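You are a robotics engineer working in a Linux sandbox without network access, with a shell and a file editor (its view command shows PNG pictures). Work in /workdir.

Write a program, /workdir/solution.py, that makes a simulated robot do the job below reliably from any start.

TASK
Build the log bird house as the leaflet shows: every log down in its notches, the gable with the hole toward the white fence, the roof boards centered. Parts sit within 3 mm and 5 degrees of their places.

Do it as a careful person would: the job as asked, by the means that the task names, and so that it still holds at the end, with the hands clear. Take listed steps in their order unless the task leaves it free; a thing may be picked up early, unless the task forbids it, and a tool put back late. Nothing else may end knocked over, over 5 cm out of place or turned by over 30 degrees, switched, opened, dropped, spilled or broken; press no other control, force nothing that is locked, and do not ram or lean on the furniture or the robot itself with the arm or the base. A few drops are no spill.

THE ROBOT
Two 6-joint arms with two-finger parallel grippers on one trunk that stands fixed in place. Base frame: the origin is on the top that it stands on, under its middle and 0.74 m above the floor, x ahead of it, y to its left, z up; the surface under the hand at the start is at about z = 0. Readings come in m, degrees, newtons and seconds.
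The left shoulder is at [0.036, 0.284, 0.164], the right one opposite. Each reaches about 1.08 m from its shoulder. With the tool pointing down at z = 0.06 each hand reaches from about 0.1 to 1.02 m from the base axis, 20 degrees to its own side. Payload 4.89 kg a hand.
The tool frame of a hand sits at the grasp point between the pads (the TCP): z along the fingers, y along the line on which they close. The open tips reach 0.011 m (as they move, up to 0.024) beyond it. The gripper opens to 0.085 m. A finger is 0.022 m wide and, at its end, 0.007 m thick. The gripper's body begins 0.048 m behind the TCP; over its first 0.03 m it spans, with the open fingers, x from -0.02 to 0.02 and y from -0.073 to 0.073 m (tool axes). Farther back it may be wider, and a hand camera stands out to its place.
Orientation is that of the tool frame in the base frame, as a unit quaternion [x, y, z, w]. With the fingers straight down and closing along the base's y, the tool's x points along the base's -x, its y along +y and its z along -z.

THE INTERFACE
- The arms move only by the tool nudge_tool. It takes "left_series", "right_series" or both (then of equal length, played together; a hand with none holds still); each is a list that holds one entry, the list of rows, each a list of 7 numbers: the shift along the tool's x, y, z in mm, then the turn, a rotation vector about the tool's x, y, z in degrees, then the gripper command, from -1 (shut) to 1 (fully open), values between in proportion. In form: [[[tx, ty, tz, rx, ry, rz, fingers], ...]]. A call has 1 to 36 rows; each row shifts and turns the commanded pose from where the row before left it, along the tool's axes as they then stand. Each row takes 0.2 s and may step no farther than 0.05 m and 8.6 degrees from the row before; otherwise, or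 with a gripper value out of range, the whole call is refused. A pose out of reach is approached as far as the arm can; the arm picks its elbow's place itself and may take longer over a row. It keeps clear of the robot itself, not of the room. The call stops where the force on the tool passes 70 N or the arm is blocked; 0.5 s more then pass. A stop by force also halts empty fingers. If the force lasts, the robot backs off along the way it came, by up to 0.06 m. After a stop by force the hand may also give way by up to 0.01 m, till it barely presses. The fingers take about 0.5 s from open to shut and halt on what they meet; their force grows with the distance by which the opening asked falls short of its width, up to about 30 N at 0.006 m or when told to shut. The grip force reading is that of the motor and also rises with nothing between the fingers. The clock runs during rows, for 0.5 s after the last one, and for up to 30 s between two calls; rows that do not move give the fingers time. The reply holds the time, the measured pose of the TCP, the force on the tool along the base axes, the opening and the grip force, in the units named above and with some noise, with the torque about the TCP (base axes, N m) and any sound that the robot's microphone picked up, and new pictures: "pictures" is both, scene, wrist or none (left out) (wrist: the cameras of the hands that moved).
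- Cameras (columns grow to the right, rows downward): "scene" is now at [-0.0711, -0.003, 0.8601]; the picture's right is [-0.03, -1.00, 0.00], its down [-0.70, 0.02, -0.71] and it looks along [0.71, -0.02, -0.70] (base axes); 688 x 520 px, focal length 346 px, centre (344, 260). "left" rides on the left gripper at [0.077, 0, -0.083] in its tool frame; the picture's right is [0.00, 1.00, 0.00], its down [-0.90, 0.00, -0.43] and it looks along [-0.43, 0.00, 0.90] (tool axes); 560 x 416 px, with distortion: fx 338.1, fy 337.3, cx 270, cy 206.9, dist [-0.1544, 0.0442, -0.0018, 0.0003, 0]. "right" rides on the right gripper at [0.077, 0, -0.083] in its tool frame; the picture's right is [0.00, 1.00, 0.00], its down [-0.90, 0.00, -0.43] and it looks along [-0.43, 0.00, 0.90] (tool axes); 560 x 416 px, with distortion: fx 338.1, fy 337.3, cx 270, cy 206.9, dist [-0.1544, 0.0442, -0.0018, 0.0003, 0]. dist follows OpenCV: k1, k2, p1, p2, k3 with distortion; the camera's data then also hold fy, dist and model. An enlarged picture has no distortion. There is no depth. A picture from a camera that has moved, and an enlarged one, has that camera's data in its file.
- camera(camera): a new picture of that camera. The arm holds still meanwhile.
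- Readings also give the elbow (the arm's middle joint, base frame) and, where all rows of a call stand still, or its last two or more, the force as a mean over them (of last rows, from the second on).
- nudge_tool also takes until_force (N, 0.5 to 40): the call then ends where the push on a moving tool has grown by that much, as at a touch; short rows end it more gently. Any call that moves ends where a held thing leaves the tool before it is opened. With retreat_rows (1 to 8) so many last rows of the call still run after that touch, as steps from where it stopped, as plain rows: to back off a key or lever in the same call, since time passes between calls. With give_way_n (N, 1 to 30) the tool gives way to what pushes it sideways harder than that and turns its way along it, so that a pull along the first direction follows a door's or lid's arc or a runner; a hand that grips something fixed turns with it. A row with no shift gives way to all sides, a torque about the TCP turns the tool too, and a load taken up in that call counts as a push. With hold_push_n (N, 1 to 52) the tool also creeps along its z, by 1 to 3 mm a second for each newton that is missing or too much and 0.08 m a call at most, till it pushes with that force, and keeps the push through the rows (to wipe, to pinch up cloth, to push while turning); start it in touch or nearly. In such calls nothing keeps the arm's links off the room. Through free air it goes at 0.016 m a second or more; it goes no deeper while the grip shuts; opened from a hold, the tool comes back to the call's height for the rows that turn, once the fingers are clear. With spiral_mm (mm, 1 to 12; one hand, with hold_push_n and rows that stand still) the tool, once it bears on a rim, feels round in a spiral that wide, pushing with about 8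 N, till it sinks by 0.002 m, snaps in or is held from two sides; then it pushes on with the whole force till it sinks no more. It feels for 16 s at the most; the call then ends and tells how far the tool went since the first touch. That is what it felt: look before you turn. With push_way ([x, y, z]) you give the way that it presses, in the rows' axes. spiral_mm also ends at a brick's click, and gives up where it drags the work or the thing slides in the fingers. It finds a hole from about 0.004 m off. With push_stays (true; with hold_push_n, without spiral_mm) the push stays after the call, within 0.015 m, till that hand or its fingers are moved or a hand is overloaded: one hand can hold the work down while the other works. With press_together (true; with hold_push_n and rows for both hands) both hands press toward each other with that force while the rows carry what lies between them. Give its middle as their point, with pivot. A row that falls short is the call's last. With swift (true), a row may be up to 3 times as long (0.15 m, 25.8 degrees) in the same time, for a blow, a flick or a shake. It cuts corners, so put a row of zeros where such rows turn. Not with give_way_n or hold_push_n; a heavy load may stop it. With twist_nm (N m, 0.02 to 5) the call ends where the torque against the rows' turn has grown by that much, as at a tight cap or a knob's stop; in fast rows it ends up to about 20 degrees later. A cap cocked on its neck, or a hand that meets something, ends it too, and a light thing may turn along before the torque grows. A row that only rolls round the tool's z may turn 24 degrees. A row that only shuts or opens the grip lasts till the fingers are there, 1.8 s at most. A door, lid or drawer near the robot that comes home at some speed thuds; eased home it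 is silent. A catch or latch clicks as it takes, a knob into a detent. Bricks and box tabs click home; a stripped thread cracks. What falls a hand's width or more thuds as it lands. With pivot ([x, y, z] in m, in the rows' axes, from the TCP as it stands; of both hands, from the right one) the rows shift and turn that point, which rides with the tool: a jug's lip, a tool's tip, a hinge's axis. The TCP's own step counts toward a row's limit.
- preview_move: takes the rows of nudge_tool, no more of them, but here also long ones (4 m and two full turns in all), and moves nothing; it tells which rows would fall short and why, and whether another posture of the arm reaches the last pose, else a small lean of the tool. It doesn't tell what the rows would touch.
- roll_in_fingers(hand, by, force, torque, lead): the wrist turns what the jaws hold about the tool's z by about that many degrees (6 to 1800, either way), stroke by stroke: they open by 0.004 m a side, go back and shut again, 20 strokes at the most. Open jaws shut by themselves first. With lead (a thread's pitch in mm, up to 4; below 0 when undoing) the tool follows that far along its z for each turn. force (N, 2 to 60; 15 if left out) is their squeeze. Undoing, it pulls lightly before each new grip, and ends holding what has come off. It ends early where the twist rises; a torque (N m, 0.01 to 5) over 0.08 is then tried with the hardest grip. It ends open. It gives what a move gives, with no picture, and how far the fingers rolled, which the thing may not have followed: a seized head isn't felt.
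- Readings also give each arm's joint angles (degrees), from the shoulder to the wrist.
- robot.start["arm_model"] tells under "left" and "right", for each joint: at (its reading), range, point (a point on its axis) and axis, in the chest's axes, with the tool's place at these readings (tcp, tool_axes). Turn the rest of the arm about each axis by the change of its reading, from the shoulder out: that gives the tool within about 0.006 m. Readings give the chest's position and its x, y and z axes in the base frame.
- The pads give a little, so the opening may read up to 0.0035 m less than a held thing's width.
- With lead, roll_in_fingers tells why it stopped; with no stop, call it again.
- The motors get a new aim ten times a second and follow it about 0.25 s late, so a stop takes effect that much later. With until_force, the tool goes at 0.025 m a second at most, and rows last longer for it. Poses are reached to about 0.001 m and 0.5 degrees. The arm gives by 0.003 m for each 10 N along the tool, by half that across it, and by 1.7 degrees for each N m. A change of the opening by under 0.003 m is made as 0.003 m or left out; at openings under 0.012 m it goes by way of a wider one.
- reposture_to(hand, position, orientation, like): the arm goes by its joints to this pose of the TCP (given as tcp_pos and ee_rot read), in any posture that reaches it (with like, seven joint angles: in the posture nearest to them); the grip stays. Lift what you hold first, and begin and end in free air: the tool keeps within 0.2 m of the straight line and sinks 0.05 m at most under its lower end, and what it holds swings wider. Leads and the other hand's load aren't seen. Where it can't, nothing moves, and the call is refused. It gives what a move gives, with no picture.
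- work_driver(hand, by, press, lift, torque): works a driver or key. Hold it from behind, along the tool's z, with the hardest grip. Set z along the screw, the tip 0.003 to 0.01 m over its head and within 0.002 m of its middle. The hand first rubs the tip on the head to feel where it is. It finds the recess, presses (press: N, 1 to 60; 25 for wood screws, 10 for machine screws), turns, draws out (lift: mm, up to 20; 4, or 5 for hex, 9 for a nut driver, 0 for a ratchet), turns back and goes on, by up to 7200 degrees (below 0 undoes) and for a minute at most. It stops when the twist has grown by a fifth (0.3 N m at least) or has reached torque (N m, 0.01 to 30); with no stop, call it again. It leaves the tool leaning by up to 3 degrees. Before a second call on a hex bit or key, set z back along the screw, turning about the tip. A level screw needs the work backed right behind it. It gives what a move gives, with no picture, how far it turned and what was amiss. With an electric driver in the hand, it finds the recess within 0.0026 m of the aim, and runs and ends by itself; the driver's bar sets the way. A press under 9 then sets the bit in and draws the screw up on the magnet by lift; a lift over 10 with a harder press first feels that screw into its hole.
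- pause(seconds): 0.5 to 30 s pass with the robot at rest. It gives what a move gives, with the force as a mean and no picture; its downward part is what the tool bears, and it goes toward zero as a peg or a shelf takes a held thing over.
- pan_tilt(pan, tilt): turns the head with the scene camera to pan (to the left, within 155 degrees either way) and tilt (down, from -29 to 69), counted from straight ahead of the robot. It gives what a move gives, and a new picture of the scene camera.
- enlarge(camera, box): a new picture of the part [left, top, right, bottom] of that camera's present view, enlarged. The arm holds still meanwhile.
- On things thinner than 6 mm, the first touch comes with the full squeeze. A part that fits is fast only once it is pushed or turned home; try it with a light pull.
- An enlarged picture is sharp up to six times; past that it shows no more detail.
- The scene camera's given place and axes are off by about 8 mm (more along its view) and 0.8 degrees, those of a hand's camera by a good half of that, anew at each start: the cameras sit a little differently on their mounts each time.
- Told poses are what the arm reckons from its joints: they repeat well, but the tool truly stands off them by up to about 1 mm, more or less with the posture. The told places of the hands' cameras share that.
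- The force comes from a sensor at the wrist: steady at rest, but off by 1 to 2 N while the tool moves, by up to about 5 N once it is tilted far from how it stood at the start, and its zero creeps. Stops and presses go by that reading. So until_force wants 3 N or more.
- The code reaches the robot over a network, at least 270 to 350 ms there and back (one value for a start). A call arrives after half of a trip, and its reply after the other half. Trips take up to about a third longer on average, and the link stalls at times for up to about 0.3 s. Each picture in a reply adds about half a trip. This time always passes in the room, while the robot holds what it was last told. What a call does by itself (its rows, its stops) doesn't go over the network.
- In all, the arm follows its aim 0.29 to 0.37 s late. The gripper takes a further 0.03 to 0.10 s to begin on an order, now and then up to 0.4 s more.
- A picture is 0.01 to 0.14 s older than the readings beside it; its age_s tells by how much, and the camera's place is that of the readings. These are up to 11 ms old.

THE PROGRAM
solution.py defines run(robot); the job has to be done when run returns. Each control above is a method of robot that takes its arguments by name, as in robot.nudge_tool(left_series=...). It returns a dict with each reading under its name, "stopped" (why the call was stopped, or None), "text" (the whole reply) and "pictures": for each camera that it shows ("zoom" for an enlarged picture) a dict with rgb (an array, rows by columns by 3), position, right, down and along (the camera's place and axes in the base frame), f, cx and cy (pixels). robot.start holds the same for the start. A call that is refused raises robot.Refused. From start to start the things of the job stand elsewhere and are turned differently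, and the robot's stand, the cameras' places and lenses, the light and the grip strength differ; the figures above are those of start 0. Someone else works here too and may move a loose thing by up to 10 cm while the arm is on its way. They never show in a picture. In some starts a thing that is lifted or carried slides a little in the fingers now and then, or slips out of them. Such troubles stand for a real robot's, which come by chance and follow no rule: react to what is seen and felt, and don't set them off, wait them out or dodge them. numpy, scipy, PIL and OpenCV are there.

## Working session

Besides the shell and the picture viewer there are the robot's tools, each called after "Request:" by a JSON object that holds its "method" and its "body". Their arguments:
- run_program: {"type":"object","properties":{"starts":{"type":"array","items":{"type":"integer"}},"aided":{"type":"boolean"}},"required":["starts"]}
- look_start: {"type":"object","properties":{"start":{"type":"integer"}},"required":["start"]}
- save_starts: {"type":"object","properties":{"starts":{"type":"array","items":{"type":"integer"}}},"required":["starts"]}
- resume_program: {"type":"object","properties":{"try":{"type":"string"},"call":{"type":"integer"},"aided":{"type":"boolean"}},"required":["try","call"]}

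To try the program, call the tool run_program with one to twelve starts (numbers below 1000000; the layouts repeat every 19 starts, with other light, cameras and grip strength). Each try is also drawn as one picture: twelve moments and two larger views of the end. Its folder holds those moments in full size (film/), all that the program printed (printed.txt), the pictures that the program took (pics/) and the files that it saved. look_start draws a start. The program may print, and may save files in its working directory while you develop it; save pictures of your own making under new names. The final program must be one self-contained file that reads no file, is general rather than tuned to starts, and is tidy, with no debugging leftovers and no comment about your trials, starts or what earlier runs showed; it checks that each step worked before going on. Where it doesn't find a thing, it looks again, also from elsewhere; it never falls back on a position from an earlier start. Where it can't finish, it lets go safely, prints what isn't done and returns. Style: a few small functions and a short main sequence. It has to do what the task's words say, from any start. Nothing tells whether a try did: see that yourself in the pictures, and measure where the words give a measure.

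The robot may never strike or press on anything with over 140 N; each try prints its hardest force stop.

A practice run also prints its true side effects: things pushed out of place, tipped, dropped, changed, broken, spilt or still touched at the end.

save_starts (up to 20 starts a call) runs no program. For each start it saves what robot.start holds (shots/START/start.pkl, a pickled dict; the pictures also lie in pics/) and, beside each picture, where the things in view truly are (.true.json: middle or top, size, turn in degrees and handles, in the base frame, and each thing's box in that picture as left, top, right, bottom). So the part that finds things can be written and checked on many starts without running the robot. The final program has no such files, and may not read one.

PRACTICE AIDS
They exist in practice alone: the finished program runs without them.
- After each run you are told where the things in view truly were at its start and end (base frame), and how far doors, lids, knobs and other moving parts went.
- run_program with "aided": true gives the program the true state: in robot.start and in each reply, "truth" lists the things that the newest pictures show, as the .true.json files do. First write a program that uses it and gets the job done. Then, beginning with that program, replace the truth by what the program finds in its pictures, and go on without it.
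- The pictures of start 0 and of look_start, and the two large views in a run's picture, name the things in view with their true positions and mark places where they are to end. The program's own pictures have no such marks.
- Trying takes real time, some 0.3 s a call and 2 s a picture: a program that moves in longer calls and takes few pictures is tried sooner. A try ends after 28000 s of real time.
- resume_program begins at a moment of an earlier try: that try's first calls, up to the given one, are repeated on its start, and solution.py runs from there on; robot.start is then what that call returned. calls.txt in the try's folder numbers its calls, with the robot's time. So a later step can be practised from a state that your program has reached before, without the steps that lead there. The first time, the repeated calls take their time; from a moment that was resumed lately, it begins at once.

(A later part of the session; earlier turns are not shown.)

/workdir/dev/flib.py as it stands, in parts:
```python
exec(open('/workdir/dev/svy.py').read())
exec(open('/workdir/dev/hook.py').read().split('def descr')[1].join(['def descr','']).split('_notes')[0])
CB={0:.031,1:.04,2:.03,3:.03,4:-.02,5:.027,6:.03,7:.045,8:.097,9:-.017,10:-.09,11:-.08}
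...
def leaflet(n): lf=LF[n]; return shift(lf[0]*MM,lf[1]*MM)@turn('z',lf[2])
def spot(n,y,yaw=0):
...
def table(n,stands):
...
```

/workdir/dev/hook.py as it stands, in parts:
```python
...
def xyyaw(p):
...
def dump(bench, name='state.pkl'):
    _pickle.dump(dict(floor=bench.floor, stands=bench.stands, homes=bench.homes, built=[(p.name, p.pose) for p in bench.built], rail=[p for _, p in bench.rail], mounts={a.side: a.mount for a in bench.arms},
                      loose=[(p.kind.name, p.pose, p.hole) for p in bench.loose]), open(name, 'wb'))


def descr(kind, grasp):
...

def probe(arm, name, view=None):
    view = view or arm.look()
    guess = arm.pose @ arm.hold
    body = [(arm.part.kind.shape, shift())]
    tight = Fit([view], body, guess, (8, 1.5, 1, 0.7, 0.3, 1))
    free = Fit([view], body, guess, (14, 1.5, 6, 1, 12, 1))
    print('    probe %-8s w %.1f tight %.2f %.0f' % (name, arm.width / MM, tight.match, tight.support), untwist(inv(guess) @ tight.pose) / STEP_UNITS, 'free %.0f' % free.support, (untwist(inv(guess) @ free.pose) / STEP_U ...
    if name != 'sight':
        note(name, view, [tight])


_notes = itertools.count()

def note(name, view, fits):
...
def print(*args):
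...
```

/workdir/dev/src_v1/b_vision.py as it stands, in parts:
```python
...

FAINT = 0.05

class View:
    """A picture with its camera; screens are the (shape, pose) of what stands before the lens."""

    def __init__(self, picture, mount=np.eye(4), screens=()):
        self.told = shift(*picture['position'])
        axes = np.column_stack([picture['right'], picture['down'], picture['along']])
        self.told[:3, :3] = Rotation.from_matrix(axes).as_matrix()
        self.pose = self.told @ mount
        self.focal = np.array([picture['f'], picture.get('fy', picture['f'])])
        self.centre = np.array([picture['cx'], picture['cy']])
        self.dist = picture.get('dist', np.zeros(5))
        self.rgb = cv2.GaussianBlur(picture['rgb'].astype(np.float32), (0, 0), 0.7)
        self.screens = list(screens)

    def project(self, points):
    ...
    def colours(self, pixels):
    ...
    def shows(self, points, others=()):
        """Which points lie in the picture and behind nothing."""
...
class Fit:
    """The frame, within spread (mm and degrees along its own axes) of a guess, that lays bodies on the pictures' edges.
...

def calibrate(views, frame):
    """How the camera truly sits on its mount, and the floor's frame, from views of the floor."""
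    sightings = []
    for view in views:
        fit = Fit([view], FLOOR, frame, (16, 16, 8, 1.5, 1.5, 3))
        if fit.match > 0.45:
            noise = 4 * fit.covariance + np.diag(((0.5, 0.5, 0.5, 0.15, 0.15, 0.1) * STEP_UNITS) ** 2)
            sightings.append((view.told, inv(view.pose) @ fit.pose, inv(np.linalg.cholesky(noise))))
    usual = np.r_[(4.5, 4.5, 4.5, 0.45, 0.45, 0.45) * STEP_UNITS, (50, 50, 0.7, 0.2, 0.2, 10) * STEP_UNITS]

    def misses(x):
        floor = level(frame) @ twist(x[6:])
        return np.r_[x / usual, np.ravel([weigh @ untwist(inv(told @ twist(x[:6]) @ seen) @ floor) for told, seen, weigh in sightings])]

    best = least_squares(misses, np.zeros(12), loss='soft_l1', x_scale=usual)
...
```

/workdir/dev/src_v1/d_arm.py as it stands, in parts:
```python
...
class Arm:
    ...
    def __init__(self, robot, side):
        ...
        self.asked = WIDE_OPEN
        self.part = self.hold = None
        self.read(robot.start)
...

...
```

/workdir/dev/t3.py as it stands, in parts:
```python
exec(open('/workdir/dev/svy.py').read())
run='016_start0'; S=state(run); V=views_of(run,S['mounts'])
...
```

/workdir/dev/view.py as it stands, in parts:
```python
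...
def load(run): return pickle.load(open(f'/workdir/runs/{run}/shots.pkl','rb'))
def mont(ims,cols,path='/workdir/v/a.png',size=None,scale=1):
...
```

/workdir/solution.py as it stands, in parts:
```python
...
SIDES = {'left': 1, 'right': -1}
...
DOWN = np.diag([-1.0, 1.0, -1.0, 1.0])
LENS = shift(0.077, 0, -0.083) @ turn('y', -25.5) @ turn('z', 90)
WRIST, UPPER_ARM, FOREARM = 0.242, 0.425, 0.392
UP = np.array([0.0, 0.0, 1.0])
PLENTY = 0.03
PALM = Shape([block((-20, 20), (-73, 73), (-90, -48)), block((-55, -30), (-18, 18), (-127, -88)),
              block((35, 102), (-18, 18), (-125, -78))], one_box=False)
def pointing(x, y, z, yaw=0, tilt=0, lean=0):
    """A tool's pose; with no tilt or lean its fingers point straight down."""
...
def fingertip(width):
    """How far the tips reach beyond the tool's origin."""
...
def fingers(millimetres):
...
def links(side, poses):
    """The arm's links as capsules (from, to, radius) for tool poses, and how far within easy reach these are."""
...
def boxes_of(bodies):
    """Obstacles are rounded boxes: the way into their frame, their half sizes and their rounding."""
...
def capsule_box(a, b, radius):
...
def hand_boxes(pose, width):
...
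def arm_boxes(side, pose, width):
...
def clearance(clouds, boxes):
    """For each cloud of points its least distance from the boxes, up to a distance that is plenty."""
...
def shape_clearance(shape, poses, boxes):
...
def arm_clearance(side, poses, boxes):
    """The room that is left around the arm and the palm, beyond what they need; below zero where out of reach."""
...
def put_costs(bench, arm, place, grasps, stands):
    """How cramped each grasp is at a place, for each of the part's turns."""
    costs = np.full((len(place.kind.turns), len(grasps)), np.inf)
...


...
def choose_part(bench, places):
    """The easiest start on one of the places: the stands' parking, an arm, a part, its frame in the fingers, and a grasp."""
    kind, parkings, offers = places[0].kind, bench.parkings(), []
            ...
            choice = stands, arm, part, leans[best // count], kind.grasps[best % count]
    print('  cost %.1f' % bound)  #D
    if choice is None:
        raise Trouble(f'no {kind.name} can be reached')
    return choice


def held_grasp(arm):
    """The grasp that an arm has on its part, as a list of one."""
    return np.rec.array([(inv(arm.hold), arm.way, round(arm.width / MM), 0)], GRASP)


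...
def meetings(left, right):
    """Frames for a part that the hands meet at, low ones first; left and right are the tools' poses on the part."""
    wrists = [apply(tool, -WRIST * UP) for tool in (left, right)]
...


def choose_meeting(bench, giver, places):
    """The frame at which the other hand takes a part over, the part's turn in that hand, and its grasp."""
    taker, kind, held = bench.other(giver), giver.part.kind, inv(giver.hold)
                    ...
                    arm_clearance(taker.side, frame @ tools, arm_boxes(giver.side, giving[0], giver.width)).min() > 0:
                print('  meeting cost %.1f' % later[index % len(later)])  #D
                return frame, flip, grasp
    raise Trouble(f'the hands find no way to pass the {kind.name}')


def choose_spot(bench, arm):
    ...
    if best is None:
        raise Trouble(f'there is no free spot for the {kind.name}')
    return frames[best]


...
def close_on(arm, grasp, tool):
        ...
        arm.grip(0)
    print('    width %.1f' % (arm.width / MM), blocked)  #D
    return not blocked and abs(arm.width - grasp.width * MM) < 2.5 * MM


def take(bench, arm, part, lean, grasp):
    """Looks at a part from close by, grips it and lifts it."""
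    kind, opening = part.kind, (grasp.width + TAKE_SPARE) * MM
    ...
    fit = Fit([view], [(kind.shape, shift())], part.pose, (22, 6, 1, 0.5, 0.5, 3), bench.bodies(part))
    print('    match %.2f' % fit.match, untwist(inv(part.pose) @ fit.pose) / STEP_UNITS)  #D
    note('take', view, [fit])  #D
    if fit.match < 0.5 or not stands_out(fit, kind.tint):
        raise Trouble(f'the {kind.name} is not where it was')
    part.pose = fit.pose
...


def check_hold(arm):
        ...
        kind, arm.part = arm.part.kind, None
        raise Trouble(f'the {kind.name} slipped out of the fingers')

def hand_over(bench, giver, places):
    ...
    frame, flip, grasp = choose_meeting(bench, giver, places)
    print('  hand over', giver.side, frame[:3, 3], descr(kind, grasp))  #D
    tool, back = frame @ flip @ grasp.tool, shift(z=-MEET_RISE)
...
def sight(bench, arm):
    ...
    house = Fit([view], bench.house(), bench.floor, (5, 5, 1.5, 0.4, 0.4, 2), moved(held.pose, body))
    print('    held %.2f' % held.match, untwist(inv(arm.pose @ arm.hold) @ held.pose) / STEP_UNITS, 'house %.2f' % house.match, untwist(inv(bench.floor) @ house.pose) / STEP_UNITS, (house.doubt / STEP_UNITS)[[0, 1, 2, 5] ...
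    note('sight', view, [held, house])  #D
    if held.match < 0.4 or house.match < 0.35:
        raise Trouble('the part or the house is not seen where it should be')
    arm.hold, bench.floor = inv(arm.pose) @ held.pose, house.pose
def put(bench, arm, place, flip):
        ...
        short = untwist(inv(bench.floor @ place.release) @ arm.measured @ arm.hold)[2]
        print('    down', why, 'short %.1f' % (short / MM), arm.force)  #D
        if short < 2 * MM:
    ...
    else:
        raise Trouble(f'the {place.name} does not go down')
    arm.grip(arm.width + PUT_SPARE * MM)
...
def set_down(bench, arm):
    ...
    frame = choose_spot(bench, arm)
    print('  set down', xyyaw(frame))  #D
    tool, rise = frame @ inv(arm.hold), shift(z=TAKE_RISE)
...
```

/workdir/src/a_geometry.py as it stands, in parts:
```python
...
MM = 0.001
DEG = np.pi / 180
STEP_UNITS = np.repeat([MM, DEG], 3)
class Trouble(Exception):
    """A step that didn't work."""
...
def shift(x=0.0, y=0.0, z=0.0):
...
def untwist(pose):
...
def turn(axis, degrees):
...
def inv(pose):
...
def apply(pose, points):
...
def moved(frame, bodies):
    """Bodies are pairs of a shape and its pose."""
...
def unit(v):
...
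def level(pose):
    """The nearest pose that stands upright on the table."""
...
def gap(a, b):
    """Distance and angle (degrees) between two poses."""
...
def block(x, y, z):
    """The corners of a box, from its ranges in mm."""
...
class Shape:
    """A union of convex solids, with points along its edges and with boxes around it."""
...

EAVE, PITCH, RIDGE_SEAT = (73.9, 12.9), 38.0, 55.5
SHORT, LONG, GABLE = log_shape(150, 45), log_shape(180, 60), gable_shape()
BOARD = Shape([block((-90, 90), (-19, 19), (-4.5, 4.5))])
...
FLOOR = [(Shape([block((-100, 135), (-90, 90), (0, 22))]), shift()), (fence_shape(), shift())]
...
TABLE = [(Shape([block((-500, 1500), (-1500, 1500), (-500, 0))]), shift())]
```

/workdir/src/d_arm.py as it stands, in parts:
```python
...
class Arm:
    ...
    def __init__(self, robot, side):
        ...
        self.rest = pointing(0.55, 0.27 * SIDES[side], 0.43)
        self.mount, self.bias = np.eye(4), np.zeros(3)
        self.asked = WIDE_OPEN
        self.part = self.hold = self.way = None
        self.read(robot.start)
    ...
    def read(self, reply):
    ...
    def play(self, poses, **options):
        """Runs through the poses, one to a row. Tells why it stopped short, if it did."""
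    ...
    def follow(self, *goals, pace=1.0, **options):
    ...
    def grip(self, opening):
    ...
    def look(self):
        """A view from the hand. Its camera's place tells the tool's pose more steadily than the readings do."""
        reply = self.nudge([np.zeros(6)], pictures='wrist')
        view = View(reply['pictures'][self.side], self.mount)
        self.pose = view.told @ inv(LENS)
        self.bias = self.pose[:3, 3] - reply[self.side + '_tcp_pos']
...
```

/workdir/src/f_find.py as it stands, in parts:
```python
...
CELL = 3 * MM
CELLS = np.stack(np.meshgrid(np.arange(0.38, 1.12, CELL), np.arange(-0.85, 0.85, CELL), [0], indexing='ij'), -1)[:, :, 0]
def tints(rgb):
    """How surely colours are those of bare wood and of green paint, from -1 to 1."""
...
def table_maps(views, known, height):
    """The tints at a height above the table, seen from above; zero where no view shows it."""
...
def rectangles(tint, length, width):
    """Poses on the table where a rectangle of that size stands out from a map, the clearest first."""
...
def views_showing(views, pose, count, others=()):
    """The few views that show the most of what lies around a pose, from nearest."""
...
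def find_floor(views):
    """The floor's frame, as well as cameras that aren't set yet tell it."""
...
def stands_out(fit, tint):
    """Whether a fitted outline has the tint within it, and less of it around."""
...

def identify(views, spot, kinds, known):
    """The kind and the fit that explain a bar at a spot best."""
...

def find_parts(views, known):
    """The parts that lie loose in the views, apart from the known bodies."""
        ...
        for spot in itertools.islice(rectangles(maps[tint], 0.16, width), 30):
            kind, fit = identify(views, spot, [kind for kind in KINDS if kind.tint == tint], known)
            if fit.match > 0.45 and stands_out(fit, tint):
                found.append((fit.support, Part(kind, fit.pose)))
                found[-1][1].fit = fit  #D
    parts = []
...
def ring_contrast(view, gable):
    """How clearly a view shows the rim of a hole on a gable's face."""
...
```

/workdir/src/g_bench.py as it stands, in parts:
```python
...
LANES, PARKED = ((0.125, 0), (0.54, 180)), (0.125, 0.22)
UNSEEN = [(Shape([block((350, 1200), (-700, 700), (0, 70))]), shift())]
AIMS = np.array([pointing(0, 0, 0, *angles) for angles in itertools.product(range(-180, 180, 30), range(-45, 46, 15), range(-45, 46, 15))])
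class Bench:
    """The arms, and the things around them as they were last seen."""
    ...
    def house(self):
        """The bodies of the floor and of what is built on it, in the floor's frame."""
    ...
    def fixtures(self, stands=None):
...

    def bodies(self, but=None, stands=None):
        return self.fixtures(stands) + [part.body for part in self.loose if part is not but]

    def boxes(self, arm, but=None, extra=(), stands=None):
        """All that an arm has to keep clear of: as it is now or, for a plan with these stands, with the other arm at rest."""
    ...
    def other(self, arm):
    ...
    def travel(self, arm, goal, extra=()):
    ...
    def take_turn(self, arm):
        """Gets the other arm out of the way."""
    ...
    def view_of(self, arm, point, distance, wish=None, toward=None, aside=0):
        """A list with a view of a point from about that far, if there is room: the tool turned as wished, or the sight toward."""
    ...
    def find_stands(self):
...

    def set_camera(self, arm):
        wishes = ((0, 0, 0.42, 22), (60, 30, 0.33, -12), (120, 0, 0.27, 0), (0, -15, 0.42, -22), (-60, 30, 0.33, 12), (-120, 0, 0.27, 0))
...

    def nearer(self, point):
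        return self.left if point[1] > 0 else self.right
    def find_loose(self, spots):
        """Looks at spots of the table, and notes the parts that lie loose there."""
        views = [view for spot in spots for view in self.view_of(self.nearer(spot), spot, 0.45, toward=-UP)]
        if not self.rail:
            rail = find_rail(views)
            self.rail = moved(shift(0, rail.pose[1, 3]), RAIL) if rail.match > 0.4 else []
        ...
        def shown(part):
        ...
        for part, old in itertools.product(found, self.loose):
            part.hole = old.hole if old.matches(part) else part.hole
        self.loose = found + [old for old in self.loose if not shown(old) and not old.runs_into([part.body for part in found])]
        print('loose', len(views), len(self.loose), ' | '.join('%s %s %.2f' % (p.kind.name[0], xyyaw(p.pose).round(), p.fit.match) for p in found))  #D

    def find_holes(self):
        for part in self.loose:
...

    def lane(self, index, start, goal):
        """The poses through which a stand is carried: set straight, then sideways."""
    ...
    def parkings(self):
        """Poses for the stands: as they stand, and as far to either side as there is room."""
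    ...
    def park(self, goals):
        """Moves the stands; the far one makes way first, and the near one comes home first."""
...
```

```bash
cd /workdir; rm -rf dev/src_v2; cp -r src dev/src_v2
python3 - <<'E'
import re
def sub(f,a,b,n=1):
    s=open(f).read(); assert s.count(a)>=1,(f,a); open(f,'w').write(s.replace(a,b) if n==0 else s.replace(a,b,n))
sub('src/a_geometry.py','(73.9, 12.9), 38.0, 55.5','(73.9, 12.9), 38.0, 52.5')
# per-arm offset
sub('src/b_vision.py',"""    def __init__(self, picture, mount=np.eye(4), screens=()):
        self.told = shift(*picture['position'])""","""    def __init__(self, picture, mount=np.eye(4), offset=np.zeros(3)):
        self.told = shift(*(picture['position'] + offset))""")
sub('src/b_vision.py',"self.screens = list(screens)","self.screens = []")
sub('src/b_vision.py','''

def calibrate(views, frame):''','''

def locate(views, shape, expected, slight, wide, others=()):
    """The fit of a shape about where it is expected, or farther off where the pictures clearly say so."""
    near, far = (Fit(views, [(shape, shift())], expected, spread, others) for spread in (slight, wide))
    print('      locate %.0f %.0f' % (near.support, far.support), untwist(inv(expected) @ far.pose) / STEP_UNITS)  #D
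    return far if far.support > near.support + CLEARLY else near


def calibrate(views, frame):''')
sub('src/b_vision.py','FAINT = 0.05','FAINT, CLEARLY = 0.05, 8')
sub('src/d_arm.py',"self.mount, self.bias = np.eye(4), np.zeros(3)","self.mount, self.offset, self.bias = np.eye(4), np.zeros(3), np.zeros(3)")
sub('src/d_arm.py',"self.part = self.hold = self.way = None","self.part = self.hold = None")
sub('src/d_arm.py',"self.mount)\n        self.pose = view.told","self.mount, self.offset)\n        self.pose = view.told")
E
cat > src/e_plan.py <<'E'


# ---------------------------------------------------------------- parts, their places and the ways to hold them

TILTS = 0, -8, 8, -16, 16, -25, 25, -35, 35, -45, 45, -55, 55
GRASP = np.dtype([('tool', float, (4, 4)), ('way', float, 3), ('width', int), ('cost', float)])


class Kind:
    """What the parts of one kind share: a shape, the turns that leave it the same, its rests on a table, and grasps.

    A hold is (roll about x, width, height of the line that the tool aims at, how far below it the tips reach,
    offsets along x, cost), in degrees and mm. Each is tried with the tool tilted about its closing line.
    Grasps from which the camera sees the mark count as better. A round part follows fingers that lean,
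    and how it is rolled shows only from close by.
    """

    def __init__(self, name, shape, tint, turns, mark, holds, is_round=False):
        self.name, self.shape, self.tint, self.is_round = name, shape, tint, is_round
        self.turns = np.array([shift()] + [turn(axis, 180) for axis in turns])
        self.corners = np.concatenate(shape.solids)
        self.spine = np.linspace(-0.95, 0.95, 9)[:, None] * (self.corners[:, 0].max(), 0, 0) + UP * (self.corners[:, 2].min() + 4.5 * MM)
        self.rests = [self.rest(roll) for roll in sorted({hold[0] for hold in holds}, key=abs)]
        grasps = []
        for roll, width, height, reach, offsets, cost in holds:
            for offset, tilt in itertools.product(offsets, TILTS):
                beyond = (reach - 11 * np.sin(abs(tilt) * DEG)) / np.cos(tilt * DEG)
                tool = shift(offset * MM, 0, height * MM) @ turn('x', roll) @ turn('y', tilt) @ DOWN
                tool = tool @ shift(z=beyond * MM - fingertip(width * MM))
                x, y, z = apply(inv(tool @ LENS), np.array(mark) * MM)
                awkward = (tilt / 25) ** 2 + (offset / 30) ** 2 + max(-tilt / 12, 0) ** 2 + 3 * (abs(y) > 0.55 * z)
                grasps.append((tool, turn('x', roll)[:3, 2], width, cost + awkward))
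        grasps = np.rec.array(grasps, GRASP)
        self.grasps = grasps[shape_clearance(PALM, grasps.tool, boxes_of([(shape, shift())])) > 5 * MM]

    def rest(self, roll):
        """The pose in which it lies on the table, rolled by so many degrees."""
        return shift(z=-apply(turn('x', roll), self.corners)[:, 2].min()) @ turn('x', roll)


def log_kind(name, shape, notch):
    offsets = [o for o in (0, -10, 10, -20, 20, -30, 30, -42, 42) if abs(o) < notch - 12] + [-notch - 20, notch + 20]
    holds = [(0, 20, 0, reach, offsets, cost) for reach, cost in ((8.3, 0), (5.3, 1), (2.5, 3))]
    return Kind(name, shape, 'wood', 'xyz', (10 - notch, 0, 8), holds, is_round=True)


SHORT_LOG, LONG_LOG = log_kind('short log', SHORT, 45), log_kind('long log', LONG, 60)
GABLE_END = Kind('gable', GABLE, 'wood', 'z', (-76, 0, 15),
                 [(0, 20, 30, 10, (0, -12, 12, -24, 24, -36, 36), 0), (90, 60, 30, 5, (0,), 0), (-90, 60, 30, 5, (0,), 0)])
ROOF_BOARD = Kind('roof board', BOARD, 'green', 'xyz', (-90, 0, 4),
                  [(0, 38, 0, 1.5, (0, -10, 10, -20, 20, -30, 30, -45, 45, -60, 60), 0)])
KINDS = SHORT_LOG, LONG_LOG, GABLE_END, ROOF_BOARD


class Part:
    """A loose part. A perched one lies on other things; hole tells for a gable whether it is the one with the hole."""

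    def __init__(self, kind, pose, perched=False):
        self.kind, self.pose, self.perched = kind, pose, perched
        self.hole, self.ring, self.penalty = None, None, 0

    @property
    def body(self):
        return self.kind.shape, self.pose

    @property
    def spine(self):
        return apply(self.pose, self.kind.spine)

    def fits(self, place):
        return self.kind is place.kind and self.hole == place.hole

    def matches(self, other):
        return other.kind is self.kind and min(np.linalg.norm(self.spine - spine, axis=1).max() for spine in (other.spine, other.spine[::-1])) < 0.03

    def runs_into(self, bodies):
        return clearance(self.spine[None], boxes_of(bodies))[0] < 2 * MM


class Place:
    """Where a part belongs on the floor; the fingers let go of it at release, and it comes down to there with a slant."""

    def __init__(self, name, kind, pose, release=shift(), slant=0.0, hole=None):
        self.name, self.kind, self.pose, self.release, self.slant, self.hole = name, kind, pose, pose @ release, slant, hole

    def above(self, height):
        return self.release @ shift(0, self.slant * min(height, 8 * MM), height)


def leaflet_steps():
    """The places, step by step as on the leaflet."""
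    steps = []
    for layer in range(3):
        z = (33 + 22 * layer) * MM
        steps.append([Place(f'short log in layer {layer + 1}', SHORT_LOG, shift(x * MM, 0, z) @ turn('z', 90)) for x in (60, -60)])
        steps.append([Place(f'long log in layer {layer + 1}', LONG_LOG, shift(0, y * MM, z + 11 * MM)) for y in (45, -45)])
    top = shift(z=88 * MM)
    steps.append([Place(name, GABLE_END, top @ shift(x * MM) @ turn('z', 90), hole=x > 0)
                  for name, x in (('gable with the hole', 60), ('plain gable', -60))])
    steps.append([Place('ridge log', LONG_LOG, top @ shift(z=(RIDGE_SEAT + 5.5) * MM))])
    slopes = [top @ turn('z', side) @ shift(0, -EAVE[0] * MM, EAVE[1] * MM) @ turn('x', PITCH) for side in (0, 180)]
    steps.append([Place('lower roof board', ROOF_BOARD, s @ shift(0, 19 * MM, 4.5 * MM), shift(0, 1.2 * MM, 0.3 * MM), 0.5) for s in slopes])
    steps.append([Place('upper roof board', ROOF_BOARD, s @ shift(0, 57 * MM, 4.5 * MM), shift(0, 6.5 * MM, 7.5 * MM)) for s in slopes])
    return steps


STEPS = leaflet_steps()


def cramp(side, frames, grasps, boxes, spare, rise):
    """A cost for how cramped grasps of parts at frames are, with fingers that open by spare and rise; inf where they won't do."""
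    tools, ways = frames @ grasps.tool, (frames[..., :3, :3] @ grasps.way[..., None])[..., 0]
    widths = np.broadcast_to(grasps.width, ways.shape[:-1])
    room = np.where(tools[..., 2, 2] < -0.45, PLENTY, -1.0)
    for width, distance in itertools.product(set(widths.flat), (0, rise / 2, rise)):
        left = (room > 0) & (widths == width)
        poses = tools[left]
        poses[:, :3, 3] += ways[left] * distance
        free = links(side, poses)[1] > 0
        free[free] = shape_clearance(fingers(width + spare), poses[free], boxes) > 0.8 * MM
        room[left] = np.where(free, room[left], -1)
        if free.any():
            left &= room > 0
            room[left] = np.minimum(room[left], arm_clearance(side, poses[free], boxes))
    return np.where(room > 0, 2 * (1 - room / 0.015).clip(0) ** 2, np.inf)


def cheapest(costs, further, bound=np.inf):
    """The least sum, if under a bound, of the costs and of further ones that are slow to work out, and its index."""
    order, best = np.argsort(costs), None
    for first in range(0, len(order), 80):
        batch = order[first:first + 80]
        batch = batch[costs[batch] < bound]
        if not len(batch):
            break
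        totals = costs[batch] + further(batch)
        if totals.min() < bound:
            bound, best = totals.min(), batch[totals.argmin()]
    return bound, best
E
cat > src/h_choose.py <<'E'


# ---------------------------------------------------------------- choosing what to do next

TAKE_SPARE, TAKE_RISE = 10, 0.065
PUT_SPARE, PUT_RISE = 5, 0.028
MEET_SPARE, MEET_RISE = 14, 0.045
PARKING, DETOUR = 5, 14


def put_costs(bench, arm, place, grasps, stands):
    """How cramped each grasp is at a place, for each of the part's turns."""
    costs = np.full((len(place.kind.turns), len(grasps)), np.inf)
    frames, upright = bench.floor @ place.release @ place.kind.turns, grasps.way[:, 2] > 0.98
    boxes = bench.boxes(arm, [part for part in bench.loose if part.perched], stands=stands)
    costs[:, upright] = cramp(arm.side, frames[:, None], grasps[upright], boxes, PUT_SPARE, PUT_RISE)
    return costs


def prospects(bench, arm, place, stands):
    """The cost of each grasp for a place: to put the part in with it, or to take a detour to a better grasp."""
    grasps = place.kind.grasps
    return np.minimum(put_costs(bench, arm, place, grasps, stands).min(0) + grasps.cost, DETOUR + 0.3 * grasps.cost)


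def urgency(bench, part):
    """Parts on the house go first, and then those next to it, where its walls will be in the way."""
    return 30 * part.perched + 5 * (1 - clearance(part.spine[None], boxes_of(moved(bench.floor, FLOOR[:1])))[0] / 0.1)


def choose_part(bench, places):
    """The easiest start on one of the places: the stands' parking, an arm, a part, its frame in the fingers, and a grasp."""
    kind, offers = places[0].kind, []
    angles = (0, -8, 8, -15, 15) if kind.is_round else (0,)
    leans = np.array([flip @ turn('x', angle) for angle in angles for flip in kind.turns])
    leaning = np.repeat(np.abs(angles) / 2, len(kind.turns))[:, None]
    for arm, stands in itertools.product(bench.arms, bench.parkings()):
        later = {place: prospects(bench, arm, place, stands) for place in places}
        for part in bench.loose:
            if any(map(part.fits, places)):
                tools = ((part.pose @ leans)[:, None] @ kind.grasps.tool).reshape(-1, 4, 4)
                costs = (np.min([later[place] for place in places if part.fits(place)], 0) + leaning).ravel()
                costs += PARKING * (stands is not bench.stands) + part.penalty - urgency(bench, part)
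                offers.append((np.where(tools[:, 2, 2] > -0.45, np.inf, costs), stands, arm, part))
    bound, choice = np.inf, None
    for costs, stands, arm, part in sorted(offers, key=lambda offer: offer[0].min()):
        boxes, frames, count = bench.boxes(arm, [part], stands=stands), part.pose @ leans, len(kind.grasps)
        bound, best = cheapest(costs, lambda i: cramp(arm.side, frames[i // count], kind.grasps[i % count], boxes, TAKE_SPARE, TAKE_RISE), bound)
        if best is not None:
            choice = stands, arm, part, leans[best // count], kind.grasps[best % count]
    if choice is None:
        raise Trouble(f'no {kind.name} can be reached')
    print('  cost %.1f' % (bound + urgency(bench, choice[2])), 'park' * (choice[0] is not bench.stands))  #D
    return choice


def held_grasp(arm):
    """The grasp that an arm has on its part, as a list of one."""
    tool = inv(arm.hold)
    return np.rec.array([(tool, unit(-tool[:3, 2] * (0, 1, 1)), round(arm.width / MM), 0)], GRASP)


def choose_place(bench, arm, places):
    """The place, the farther one if there is a choice, and the turn with which an arm can put its part in; or None."""
    shoulder = np.array([0.06, 0.42 * SIDES[arm.side]])
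    for place in sorted(filter(arm.part.fits, places), key=lambda place: -np.linalg.norm((bench.floor @ place.pose)[:2, 3] - shoulder)):
        costs = put_costs(bench, arm, place, held_grasp(arm), bench.stands)[:, 0]
        if np.isfinite(costs.min()):
            return place, place.kind.turns[costs.argmin()]
    return None


def meetings(left, right):
    """Frames for a part that the hands meet at, low ones first; left and right are the tools' poses on the part."""
    wrists = [apply(tool, -WRIST * UP) for tool in (left, right)]
    y = unit(wrists[0] - wrists[1])
    x = unit(np.cross(y, -left[:3, 2] - right[:3, 2]))
    middle = shift(*(left[:3, 3] + right[:3, 3]) / 2)
    middle[:3, :3] = np.column_stack([x, y, np.cross(x, y)])
    return [shift(x, 0, z) @ turn('y', tilt) @ inv(middle) for z in (0.12, 0.2, 0.3) for x in (0.62, 0.7) for tilt in (0, -25, 25)]


def choose_meeting(bench, giver, places):
    """The frame at which the other hand takes a part over, the part's turn in that hand, and its grasp."""
    taker, kind, held = bench.other(giver), giver.part.kind, inv(giver.hold)
    later = np.min([prospects(bench, taker, place, bench.stands) for place in places if giver.part.fits(place)], 0)
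    around = boxes_of(TABLE + bench.rail + bench.bodies())
    hand = hand_boxes(held, giver.width + MEET_SPARE * MM) + [capsule_box(*apply(held, np.outer((-0.125, -0.28), UP)), 0.04)]
    for index in np.argsort(np.tile(later, len(kind.turns)), kind='stable'):
        flip, grasp = kind.turns[index // len(later)], kind.grasps[index % len(later)]
        tools = np.array([flip @ grasp.tool @ shift(z=-back) for back in (0, MEET_RISE)])
        if grasp.way[2] < 0.98 or min(shape_clearance(shape, tools, hand).min() - need
                                      for shape, need in ((fingers(grasp.width + MEET_SPARE), 4 * MM), (PALM, 12 * MM))) < 0:
            continue
        for frame in meetings(*(held, tools[0])[::SIDES[giver.side]]):
            giving = frame @ np.array([held, held @ shift(z=-MEET_RISE)])
            if giver.room(giving, around).min() > 0.01 and taker.room(frame @ tools, around).min() > 0.01 and \
                    arm_clearance(taker.side, frame @ tools, arm_boxes(giver.side, giving[0], giver.width)).min() > 0:
                print('  meeting cost %.1f' % later[index % len(later)])  #D
                return frame, flip, grasp
    raise Trouble(f'the hands find no way to pass the {kind.name}')


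def choose_spot(bench, arm):
    """A frame on the bare table at which an arm can set its part down; best one from which it can go straight to its place."""
    kind, grasp = arm.part.kind, held_grasp(arm)
    rest = kind.rest(45 * round(np.arctan2(*grasp.way[0, 1:]) / (45 * DEG)))
    grid = itertools.product(np.arange(0.62, 0.92, 0.03), np.arange(-0.4, 0.41, 0.04), range(0, 360, 30))
    frames = np.array([shift(x, y) @ turn('z', yaw) @ rest for x, y, yaw in grid])
    costs = np.linalg.norm(frames[:, :2, 3] - arm.pose[:2, 3], axis=1) / 0.2 + frames[:, 0, 3] / 0.1
    things = boxes_of(bench.rail + bench.bodies(stands=bench.stands + bench.homes) + LEAFLET_LANE)
    costs += np.where(shape_clearance(kind.shape, frames, things) > 0.025, 0, np.inf)
    place = next(filter(arm.part.fits, bench.open_places()))
    options = [(prospects(bench, taker, place, stands) + PARKING * (stands is not bench.stands), taker, stands)
               for taker, stands in itertools.product(bench.arms, bench.parkings())]
    later, taker, stands = min(options, key=lambda option: option[0].min())
    now, then = bench.boxes(arm, stands=bench.stands), bench.boxes(taker, stands=stands)

    def further(batch):
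        again = cramp(taker.side, frames[batch, None] @ kind.turns, kind.grasps[[later.argmin()]], then, TAKE_SPARE, TAKE_RISE)
        return cramp(arm.side, frames[batch], grasp, now, TAKE_SPARE, TAKE_RISE) + again.min(1).clip(None, DETOUR)

    best = cheapest(costs, further)[1]
    if best is None:
        raise Trouble(f'there is no free spot for the {kind.name}')
    return frames[best]
E
cat > src/i_work.py <<'E'


# ---------------------------------------------------------------- taking, passing and placing

ROLLED_WIDTHS = {0: 0.02, 45: 0.0224, 90: 0.0216, 135: 0.0224}


def close_on(arm, grasp, tool):
    """Moves the open fingers in and shuts them. Where they don't get the part, they go back."""
    start, opening = arm.pose, arm.asked
    blocked = arm.follow(tool, pace=0.3, until_force=6)
    if not blocked:
        arm.grip(0)
    print('    width %.1f' % (arm.width / MM), blocked)  #D
    if blocked or abs(arm.width - grasp.width * MM) > 3.5 * MM:
        arm.grip(opening)
        arm.follow(start, pace=0.5)
        raise Trouble(f'the {arm.side} hand missed its part')


def see_hold(arm, fresh=False):
    """Measures how the part sits in the fingers, and returns the view. A fresh hold may be rolled or far along the part."""
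    view, kind = arm.look(), arm.part.kind
    if arm.width < 0.01:
        arm.part = None
        raise Trouble(f'the {kind.name} slipped out of the fingers')
    expected, slight = arm.pose @ arm.hold, (8, 1.5, 0.5, 0.1, 0.15, 1)
    if fresh:
        rolls = [roll for roll, width in ROLLED_WIDTHS.items() if abs(arm.width - width) < 1.3 * MM] if kind.is_round else []
        guesses = [expected @ shift(x * MM) @ turn('x', roll) for roll in rolls or [0] for x in range(-75, 76, 15)]
        supports = [Fit([view], [(kind.shape, shift())], guess, slight).support + CLEARLY * (gap(guess, expected)[0] < MM) for guess in guesses]
        print('      guesses', np.array(supports).round())  #D
        expected = guesses[np.argmax(supports)]
    fit = locate([view], kind.shape, expected, slight, (14, 1.5, 8, 0.1, 14, 1))
    print('    held %.2f w %.1f' % (fit.match, arm.width / MM), untwist(inv(arm.pose @ arm.hold) @ fit.pose) / STEP_UNITS)  #D
    note('held', view, [fit])  #D
    if fit.match < 0.4:
        raise Trouble(f'the {kind.name} is not seen in the fingers as it should be')
    arm.hold = inv(arm.pose) @ fit.pose
    return view


def take(bench, arm, part, lean, grasp):
    """Looks at a part from close by, grips it and lifts it."""
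    kind, rise = part.kind, shift(*(part.pose @ lean)[:3, :3] @ grasp.way * TAKE_RISE)
    print('  take', arm.side, kind.name, xyyaw(part.pose), descr(kind, grasp), 'lean %d' % np.degrees(np.arcsin(lean[2, 1])))  #D
    part.penalty += 2
    bench.take_turn(arm)
    arm.asked = (grasp.width + TAKE_SPARE) * MM
    bench.travel(arm, rise @ part.pose @ lean @ grasp.tool)
    view = arm.look()
    spread = (8, 4, 2, 2, 1.5, 2) if part.perched else (22, 6, 0.5, 0.2, 0.1, 3)
    fit = Fit([view], [(kind.shape, shift())], part.pose, spread, bench.bodies([part]))
    print('    match %.2f' % fit.match, untwist(inv(part.pose) @ fit.pose) / STEP_UNITS)  #D
    note('take', view, [fit])  #D
    if fit.match < 0.5 or not (part.perched or stands_out(fit, kind.tint)):
        bench.loose.remove(part)
        raise Trouble(f'the {kind.name} is not where it was')
    part.pose = fit.pose
    tool = part.pose @ lean @ grasp.tool
    arm.follow(rise @ tool)
    close_on(arm, grasp, tool)
    bench.loose.remove(part)
    arm.part, arm.hold = part, inv(grasp.tool)
    arm.follow(rise @ tool, pace=0.5)
    see_hold(arm, fresh=True)


def hand_over(bench, giver, places):
    """Passes a part that is held on its side to the other hand, which takes it upright."""
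    taker, kind = bench.other(giver), giver.part.kind
    frame, flip, grasp = choose_meeting(bench, giver, places)
    print('  hand over', giver.side, frame[:3, 3], descr(kind, grasp))  #D
    back = shift(z=-MEET_RISE)
    bench.take_turn(giver)
    bench.travel(giver, frame @ inv(giver.hold))
    see_hold(giver)
    tool = giver.pose @ giver.hold @ flip @ grasp.tool
    taker.asked = (grasp.width + MEET_SPARE) * MM
    bench.travel(taker, tool @ back)
    close_on(taker, grasp, tool)
    giver.grip(giver.width + MEET_SPARE * MM)
    taker.part, taker.hold, giver.part = giver.part, inv(grasp.tool), None
    giver.follow(giver.pose @ back, pace=0.5)
    bench.take_turn(taker)
    see_hold(taker)
    return taker


def see_house(bench, view, others):
    """Measures where the house stands, as this view has it."""
    fit = Fit([view], bench.house(), level(bench.floor), (5, 5, 0.7, 0.15, 0.15, 2), others)
    print('    house %.2f' % fit.match, xyyaw(fit.pose), (untwist(inv(level(fit.pose)) @ fit.pose) / STEP_UNITS)[2:5])  #D
    note('house', view, [fit])  #D
    if fit.match < 0.35:
        raise Trouble('the house is not seen where it should be')
    bench.floor = fit.pose


def put(bench, arm, place, flip):
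    """Lowers the held part into its place, by sight and then by touch, and lets go of it."""
    def tools(*heights):
        return [bench.floor @ place.above(height * MM) @ flip @ inv(arm.hold) for height in heights]

    print('  put', arm.side, place.name, (place.pose[:3, 3] / MM).round())  #D
    bench.take_turn(arm)
    bench.travel(arm, *tools(PUT_RISE / MM))
    for _ in range(8):
        view = see_hold(arm)
        see_house(bench, view, [(place.kind.shape, arm.pose @ arm.hold)])
        distance, angle = gap(arm.pose, *tools(16))
        if distance < 1.5 * MM and angle < 1:
            jammed = arm.play(tools(16, 16, *np.linspace(14.5, 2.5, 9)), until_force=4)
            print('    down', jammed, 'short %.1f' % (untwist(inv(bench.floor @ place.release) @ arm.measured @ arm.hold)[2] / MM), arm.force)  #D
            if not jammed:
                break
        arm.follow(*tools(16), pace=0.15)
    else:
        raise Trouble(f'the {place.name} does not go down')
    arm.play(tools(1.2, 0))
    print('    home short %.1f' % (untwist(inv(bench.floor @ place.release) @ arm.measured @ arm.hold)[2] / MM), arm.force)  #D
    arm.grip(arm.width + PUT_SPARE * MM)
    part, arm.part = arm.part, None
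    arm.follow(bench.floor @ place.release @ shift(z=PUT_RISE) @ flip @ inv(arm.hold), pace=0.3)
    check_seat(bench, arm.look(), part, place)


def check_seat(bench, view, part, place):
    """Counts a place as filled if its part is seen to sit in it; else the part is loose again."""
    shape = place.kind.shape
    see_house(bench, view, [(shape, bench.floor @ place.pose)])
    seat = bench.floor @ place.pose
    fit = locate([view], shape, seat, (1.2, 1.2, 0.4, 0.3, 0.2, 0.7), (8, 8, 8, 3, 6, 3), bench.fixtures())
    off = np.linalg.norm(apply(fit.pose, place.kind.spine) - apply(seat, place.kind.spine), axis=1).max()
    print('    seated %.2f off %.1f' % (fit.match, off / MM), untwist(inv(seat) @ fit.pose) / STEP_UNITS)  #D
    note('seated', view, [fit])  #D
    if fit.match < 0.4 or off > 3.5 * MM:
        part.pose, part.perched = fit.pose, True
        bench.loose.append(part)
        raise Trouble(f'the {place.name} does not sit in its place')
    bench.built.append(place)


def set_down(bench, arm):
    """Lays the held part on a free spot of the table, and returns that spot."""
    frame = choose_spot(bench, arm)
    print('  set down', xyyaw(frame))  #D
    tool, rise = frame @ inv(arm.hold), shift(z=TAKE_RISE)
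    bench.take_turn(arm)
    bench.travel(arm, rise @ tool)
    arm.follow(tool, pace=0.3, until_force=5)
    arm.grip(arm.width + TAKE_SPARE * MM)
    arm.part = None
    arm.follow(rise @ tool, pace=0.5)
    return frame[:3, 3]


def fill(bench, places):
    """Brings a part to one of the places, or to a spot from where it can be taken with a better grasp."""
    stands, arm, *choice = choose_part(bench, places)
    bench.park(stands)
    take(bench, arm, *choice)
    if held_grasp(arm).way[0, 2] < 0.98:
        arm = hand_over(bench, arm, places)
    choice = choose_place(bench, arm, places)
    if choice:
        put(bench, arm, *choice)
    else:
        bench.take_stock([set_down(bench, arm)])
E
cat > src/j_main.py <<'E'


# ---------------------------------------------------------------- the job

def survey(bench):
    bench.find_stands()
    bench.find_floor()
    bench.set_cameras()
    bench.find_stands()
    bench.homes = list(bench.stands)
    bench.take_stock([])
    dump(bench)  #D


def empty_hands(bench):
    """Sets down what the hands still hold. Returns the spots at which something may have changed."""
    spots = [arm.pose[:3, 3] for arm in bench.arms if gap(arm.pose, arm.rest)[0] > 0.02]
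    for arm in bench.arms:
        if arm.part and arm.width > 0.01:
            spots.append(set_down(bench, arm))
        arm.part = None
    return spots


def do_step(bench, step):
    """Fills the places of one step; after a mishap the hands are emptied and the bench is looked over."""
    upset = False
    for _ in range(12):
        places = [place for place in step if place not in bench.built]
        if not places:
            return
        print(places[0].name, 'call', ROBOT._n)  #D
        try:
            if upset:
                bench.take_stock(empty_hands(bench))
            upset = False
            dump(bench, 'state%d.pkl' % ROBOT._n)  #D
            fill(bench, places)
        except Trouble as trouble:
            print(f'Looking again: {trouble}.')
            upset = True
    raise Trouble(f'the {step[0].name} could not be put in')


def tidy_up(bench):
    empty_hands(bench)
    bench.park(bench.homes)
    for arm in bench.arms:
        bench.travel(arm, arm.rest)


def build(bench):
    survey(bench)
    for step in STEPS:
        do_step(bench, step)


def run(robot):
    bench = Bench(robot)
    for stage in (build, tidy_up):
        try:
            stage(bench)
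        except (Trouble, robot.Refused) as trouble:
            print(f'Stopped: {trouble}.')
    missing = [place.name for place in bench.open_places()]
    print('Not done: ' + ', '.join(missing) + '.' if missing else 'The bird house is built.')
E
python3 - <<'E'
def sub(f,a,b):
    s=open(f).read(); assert s.count(a)==1,(f,a,s.count(a)); open(f,'w').write(s.replace(a,b))
g='src/g_bench.py'
sub(g,"""    def bodies(self, but=None, stands=None):
        return self.fixtures(stands) + [part.body for part in self.loose if part is not but]

    def boxes(self, arm, but=None,""","""    def bodies(self, but=(), stands=None):
        return self.fixtures(stands) + [part.body for part in self.loose if part not in but]

    def open_places(self):
        return [place for step in STEPS for place in step if place not in self.built]

    def missing(self):
        return [kind for kind in KINDS if sum(part.kind is kind for part in self.loose) < sum(place.kind is kind for place in self.open_places())]

    def boxes(self, arm, but=(),""")
s=open(g).read()
a=s.index("    def set_camera(self, arm):"); b=s.index("    def nearer(")
s=s[:a]+'''    def set_cameras(self):
        """Works out from views of the floor how each camera sits on its hand, and how the arms' reckonings differ."""
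        wishes = ((0, 0, 0.42, 22), (60, 30, 0.33, -12), (120, 0, 0.27, 0), (0, -15, 0.42, -22), (-60, 30, 0.33, 12), (-120, 0, 0.27, 0))
        places = []
        for arm in self.arms:
            middle = apply(self.floor, np.array([0.0175, 0, 0.02]))
            views = [view for yaw, tilt, far, aside in wishes for view in self.view_of(arm, middle, far, pointing(0, 0, 0, yaw, tilt), aside=aside)]
            arm.mount, self.floor = calibrate(views, self.floor)
            places.append(self.floor[:3, 3].copy())
            print(arm.side, 'mount', untwist(arm.mount) / np.repeat([MM, DEG], 3), xyyaw(self.floor))  #D
        self.floor[:3, 3] = np.mean(places, 0)
        for arm, place in zip(self.arms, places):
            arm.offset = self.floor[:3, 3] - place

'''+s[b:]
a=s.index("    def find_holes(self):"); b=s.index("    def lane(")
s=s[:a]+'''    def ring_of(self, gable):
        """How clearly a gable's face shows the rim of a hole."""
        middle = apply(gable.pose, np.array([0, 0, 0.03]))
        for arm in (self.nearer(middle), self.other(self.nearer(middle))):
            across = gable.pose[:3, 1] * np.sign(gable.pose[:3, 1] @ (middle - arm.rest[:3, 3]))
            for view in self.view_of(arm, middle, 0.22, toward=across - 0.9 * UP):
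                fit = Fit([view], [(GABLE, shift())], gable.pose, (6, 6, 1, 1, 0.5, 3), self.bodies([gable]))
                print('gable', xyyaw(fit.pose), fit.match, 'ring', ring_contrast(view, fit.pose))  #D
                if fit.match > 0.5:
                    return ring_contrast(view, fit.pose)
        raise Trouble('the face of a gable cannot be seen')

    def find_holes(self):
        gables = [part for part in self.loose if part.kind is GABLE_END]
        wanted = [place.hole for place in self.open_places() if place.kind is GABLE_END]
        for gable in gables if len(wanted) > 1 else ():
            gable.ring = gable.ring or self.ring_of(gable)
        for gable in gables if wanted else ():
            gable.hole = wanted[0] if len(wanted) == 1 else gable.ring > max([other.ring for other in gables if other is not gable] or [0.25])

    def take_stock(self, spots):
        """Looks at the spots for loose parts and, while some are missing, over the whole table."""
        self.find_loose([spot * (1, 1, 0) for spot in spots])
        for sweep in SWEEPS:
            if self.missing():
                self.find_loose([np.array([x, y * s, 0]) for s in (1, -1) for x, y in sweep])
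        self.find_holes()

'''+s[b:]
open(g,'w').write(s)
sub(g,"""        if not self.rail:
""","""        if not views:
            return
        if not self.rail:
""")
sub(g,"""            part.hole = old.hole if old.matches(part) else part.hole
        self.loose = found + [old for old in self.loose if not shown(old) and not old.runs_into([part.body for part in found])]""",
"""            if old.matches(part):
                part.ring, part.penalty = old.ring, old.penalty
        self.loose = found + [old for old in self.loose if old.perched or not (shown(old) or old.runs_into([part.body for part in found]))]""")
sub(g,"""UNSEEN = ""","""LEAFLET_LANE = [(Shape([block((345, 540), (-450, 450), (0, 50))]), shift())]
SWEEPS = ((0.68, 0.14), (0.92, 0.12), (0.88, 0.42), (0.62, 0.42)), ((0.6, 0.05), (0.8, 0.27), (0.97, 0.25), (0.75, 0.55), (0.5, 0.5))
UNSEEN = """)
f='src/f_find.py'
s=open(f).read()
a=s.index("def identify("); b=s.index("def find_parts(")
s=s[:a]+'''def identify(views, spot, tint, known):
    """The part that explains a bar at a spot best, and its fit."""
    near, fits = views_showing(views, spot, 3, known), []
    for kind in (kind for kind in KINDS if kind.tint == tint):
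        for rest in kind.rests:
            guess, spread = spot @ shift(0, -11 * MM * rest[1, 2]) @ rest, np.abs(rest[:3, :3].T) @ [(22, 0.5), (7, 0.5), (2, 4)]
            fits.append((Fit(near, [(kind.shape, shift())], guess, spread.T.ravel(), known), kind, rest))
    fit, kind, rest = max(fits, key=lambda option: option[0].support)
    return Part(kind, level(fit.pose @ inv(rest)) @ rest), fit


'''+s[b:]
open(f,'w').write(s)
sub(f,"""            kind, fit = identify(views, spot, [kind for kind in KINDS if kind.tint == tint], known)
            if fit.match > 0.45 and stands_out(fit, tint):
                found.append((fit.support, Part(kind, fit.pose)))
                found[-1][1].fit = fit  #D""","""            part, fit = identify(views, spot, tint, known)
            if fit.match > 0.45 and stands_out(fit, tint):
                found.append((fit.support, part))
                part.fit = fit  #D""")
h='dev/hook.py'
s=open(h).read()
a=s.index("def probe("); b=s.index("_notes = ")
s=s[:a]+s[b:]
s=s.replace("mounts={a.side: a.mount for a in bench.arms},","mounts={a.side: a.mount for a in bench.arms}, offsets={a.side: a.offset for a in bench.arms}, arms={a.side: (a.pose, a.asked, a.bias) for a in bench.arms},")
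s=s.replace("loose=[(p.kind.name, p.pose, p.hole) for p in bench.loose])","loose=[(p.kind.name, p.pose, p.hole, p.ring, p.perched) for p in bench.loose])")
open(h,'w').write(s)
E
python3 dev/build.py j hook && python3 -c "
import solution as s
print([ (k.name,len(k.grasps),len(k.rests)) for k in s.KINDS])"; rm -f out.txt
```

```text
[('short log', 345, 1), ('long log', 417, 1), ('gable', 111, 3), ('roof board', 140, 1)]
```

```bash
cd /workdir; cat > dev/boards.py <<'E'
exec(open('/workdir/dev/svy.py').read())
out={}; ims=[]
for n in range(19):
    st=pickle.load(open(f'/workdir/shots/{n}/start.pkl','rb'))
    vs=[]
    for c,p in st['pictures'].items():
        v=View(p); vs.append(v)
    tint=np.max([table_maps([v],[],9*MM)['green'] for v in vs[:]],0)
    sc=[v for v,c in zip(vs,st['pictures']) if c=='scene'][0]
    rgb=sc.colours(sc.project(CELLS+UP*0.009))
    lv=[v for v,c in zip(vs,st['pictures']) if c=='left'][0]
    rgb2=lv.colours(lv.project(CELLS+UP*0.009))*lv.shows(CELLS+UP*0.009)[...,None]
    im=np.where(lv.shows(CELLS+UP*0.009)[...,None]&(CELLS[...,1:2]>0.1)&(rgb2.max(-1,keepdims=True)>50),rgb2,rgb)
    t=tints(im)['green'].astype(np.float32)
    R=list(itertools.islice(rectangles(t,0.17,0.038),4))
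    out[n]=[xyyaw(r) for r in R]
    im=im.clip(0,255).astype(np.uint8).copy()
    for r in R:
        c=apply(r,block((-90,90),(-19,19),(0,)))[[0,1,3,2]]
        cv2.polylines(im,[np.stack([(c[:,1]+.85)/CELL,(c[:,0]-.38)/CELL],1).astype(np.int32)],True,(255,0,0))
    im=im[::-1,::-1][:200,50:-50].copy(); cv2.putText(im,str(n),(5,20),0,0.7,(255,255,0),2); ims.append(im)
    print(n,[tuple(b.round().astype(int)) for b in out[n]])
pickle.dump(out,open('/workdir/dev/boards.pkl','wb'))
mont(ims,3,scale=1.2)
E
python3 dev/boards.py | sed 's/np.int64//g'
```

```text
0 [((869), (242), (2)), ((884), (308), (-6)), ((866), (383), (6)), ((884), (536), (-6))]
1 [((794), (488), (34)), ((893), (302), (-2)), ((884), (239), (-2)), ((872), (362), (-2))]
2 [((860), (317), (2)), ((920), (224), (-2)), ((908), (392), (10)), ((839), (539), (-74))]
3 [((857), (230), (2)), ((905), (338), (6)), ((686), (446), (-26)), ((1004), (8), (-90))]
4 [((911), (200), (-14)), ((944), (281), (2)), ((917), (110), (2)), ((899), (419), (38))]
5 [((905), (224), (-2)), ((890), (503), (-46)), ((866), (389), (6)), ((932), (290), (10))]
6 [((878), (305), (6)), ((899), (386), (14)), ((908), (233), (2)), ((812), (506), (6))]
7 [((875), (224), (6)), ((893), (386), (2)), ((860), (524), (-46)), ((860), (296), (-6))]
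8 [((878), (263), (6)), ((800), (608), (30)), ((908), (458), (2)), ((887), (380), (-10))]
9 [((839), (185), (-2)), ((905), (251), (2)), ((854), (311), (6)), ((863), (482), (-90))]
10 [((908), (197), (10)), ((926), (125), (-2)), ((851), (272), (2)), ((917), (407), (22))]
11 [((920), (203), (-6)), ((887), (269), (-2)), ((1013), (-76), (-82)), ((812), (377), (-6))]
12 [((881), (296), (54)), ((890), (161), (6)), ((821), (497), (-2)), ((797), (422), (-6))]
13 [((872), (347), (6)), ((776), (485), (14)), ((854), (170), (10)), ((950), (509), (78))]
14 [((914), (230), (2)), ((905), (605), (30)), ((932), (437), (10)), ((929), (347), (10))]
15 [((881), (287), (2)), ((902), (227), (2)), ((887), (365), (10)), ((869), (500), (-6))]
16 [((920), (365), (-2)), ((902), (305), (-2)), ((914), (233), (6)), ((836), (500), (14))]
17 [((857), (242), (2)), ((911), (308), (-2)), ((722), (242), (-90)), ((803), (536), (-6))]
18 [((857), (293), (2)), ((905), (227), (2)), ((827), (401), (10)), ((857), (533), (-10))]
```

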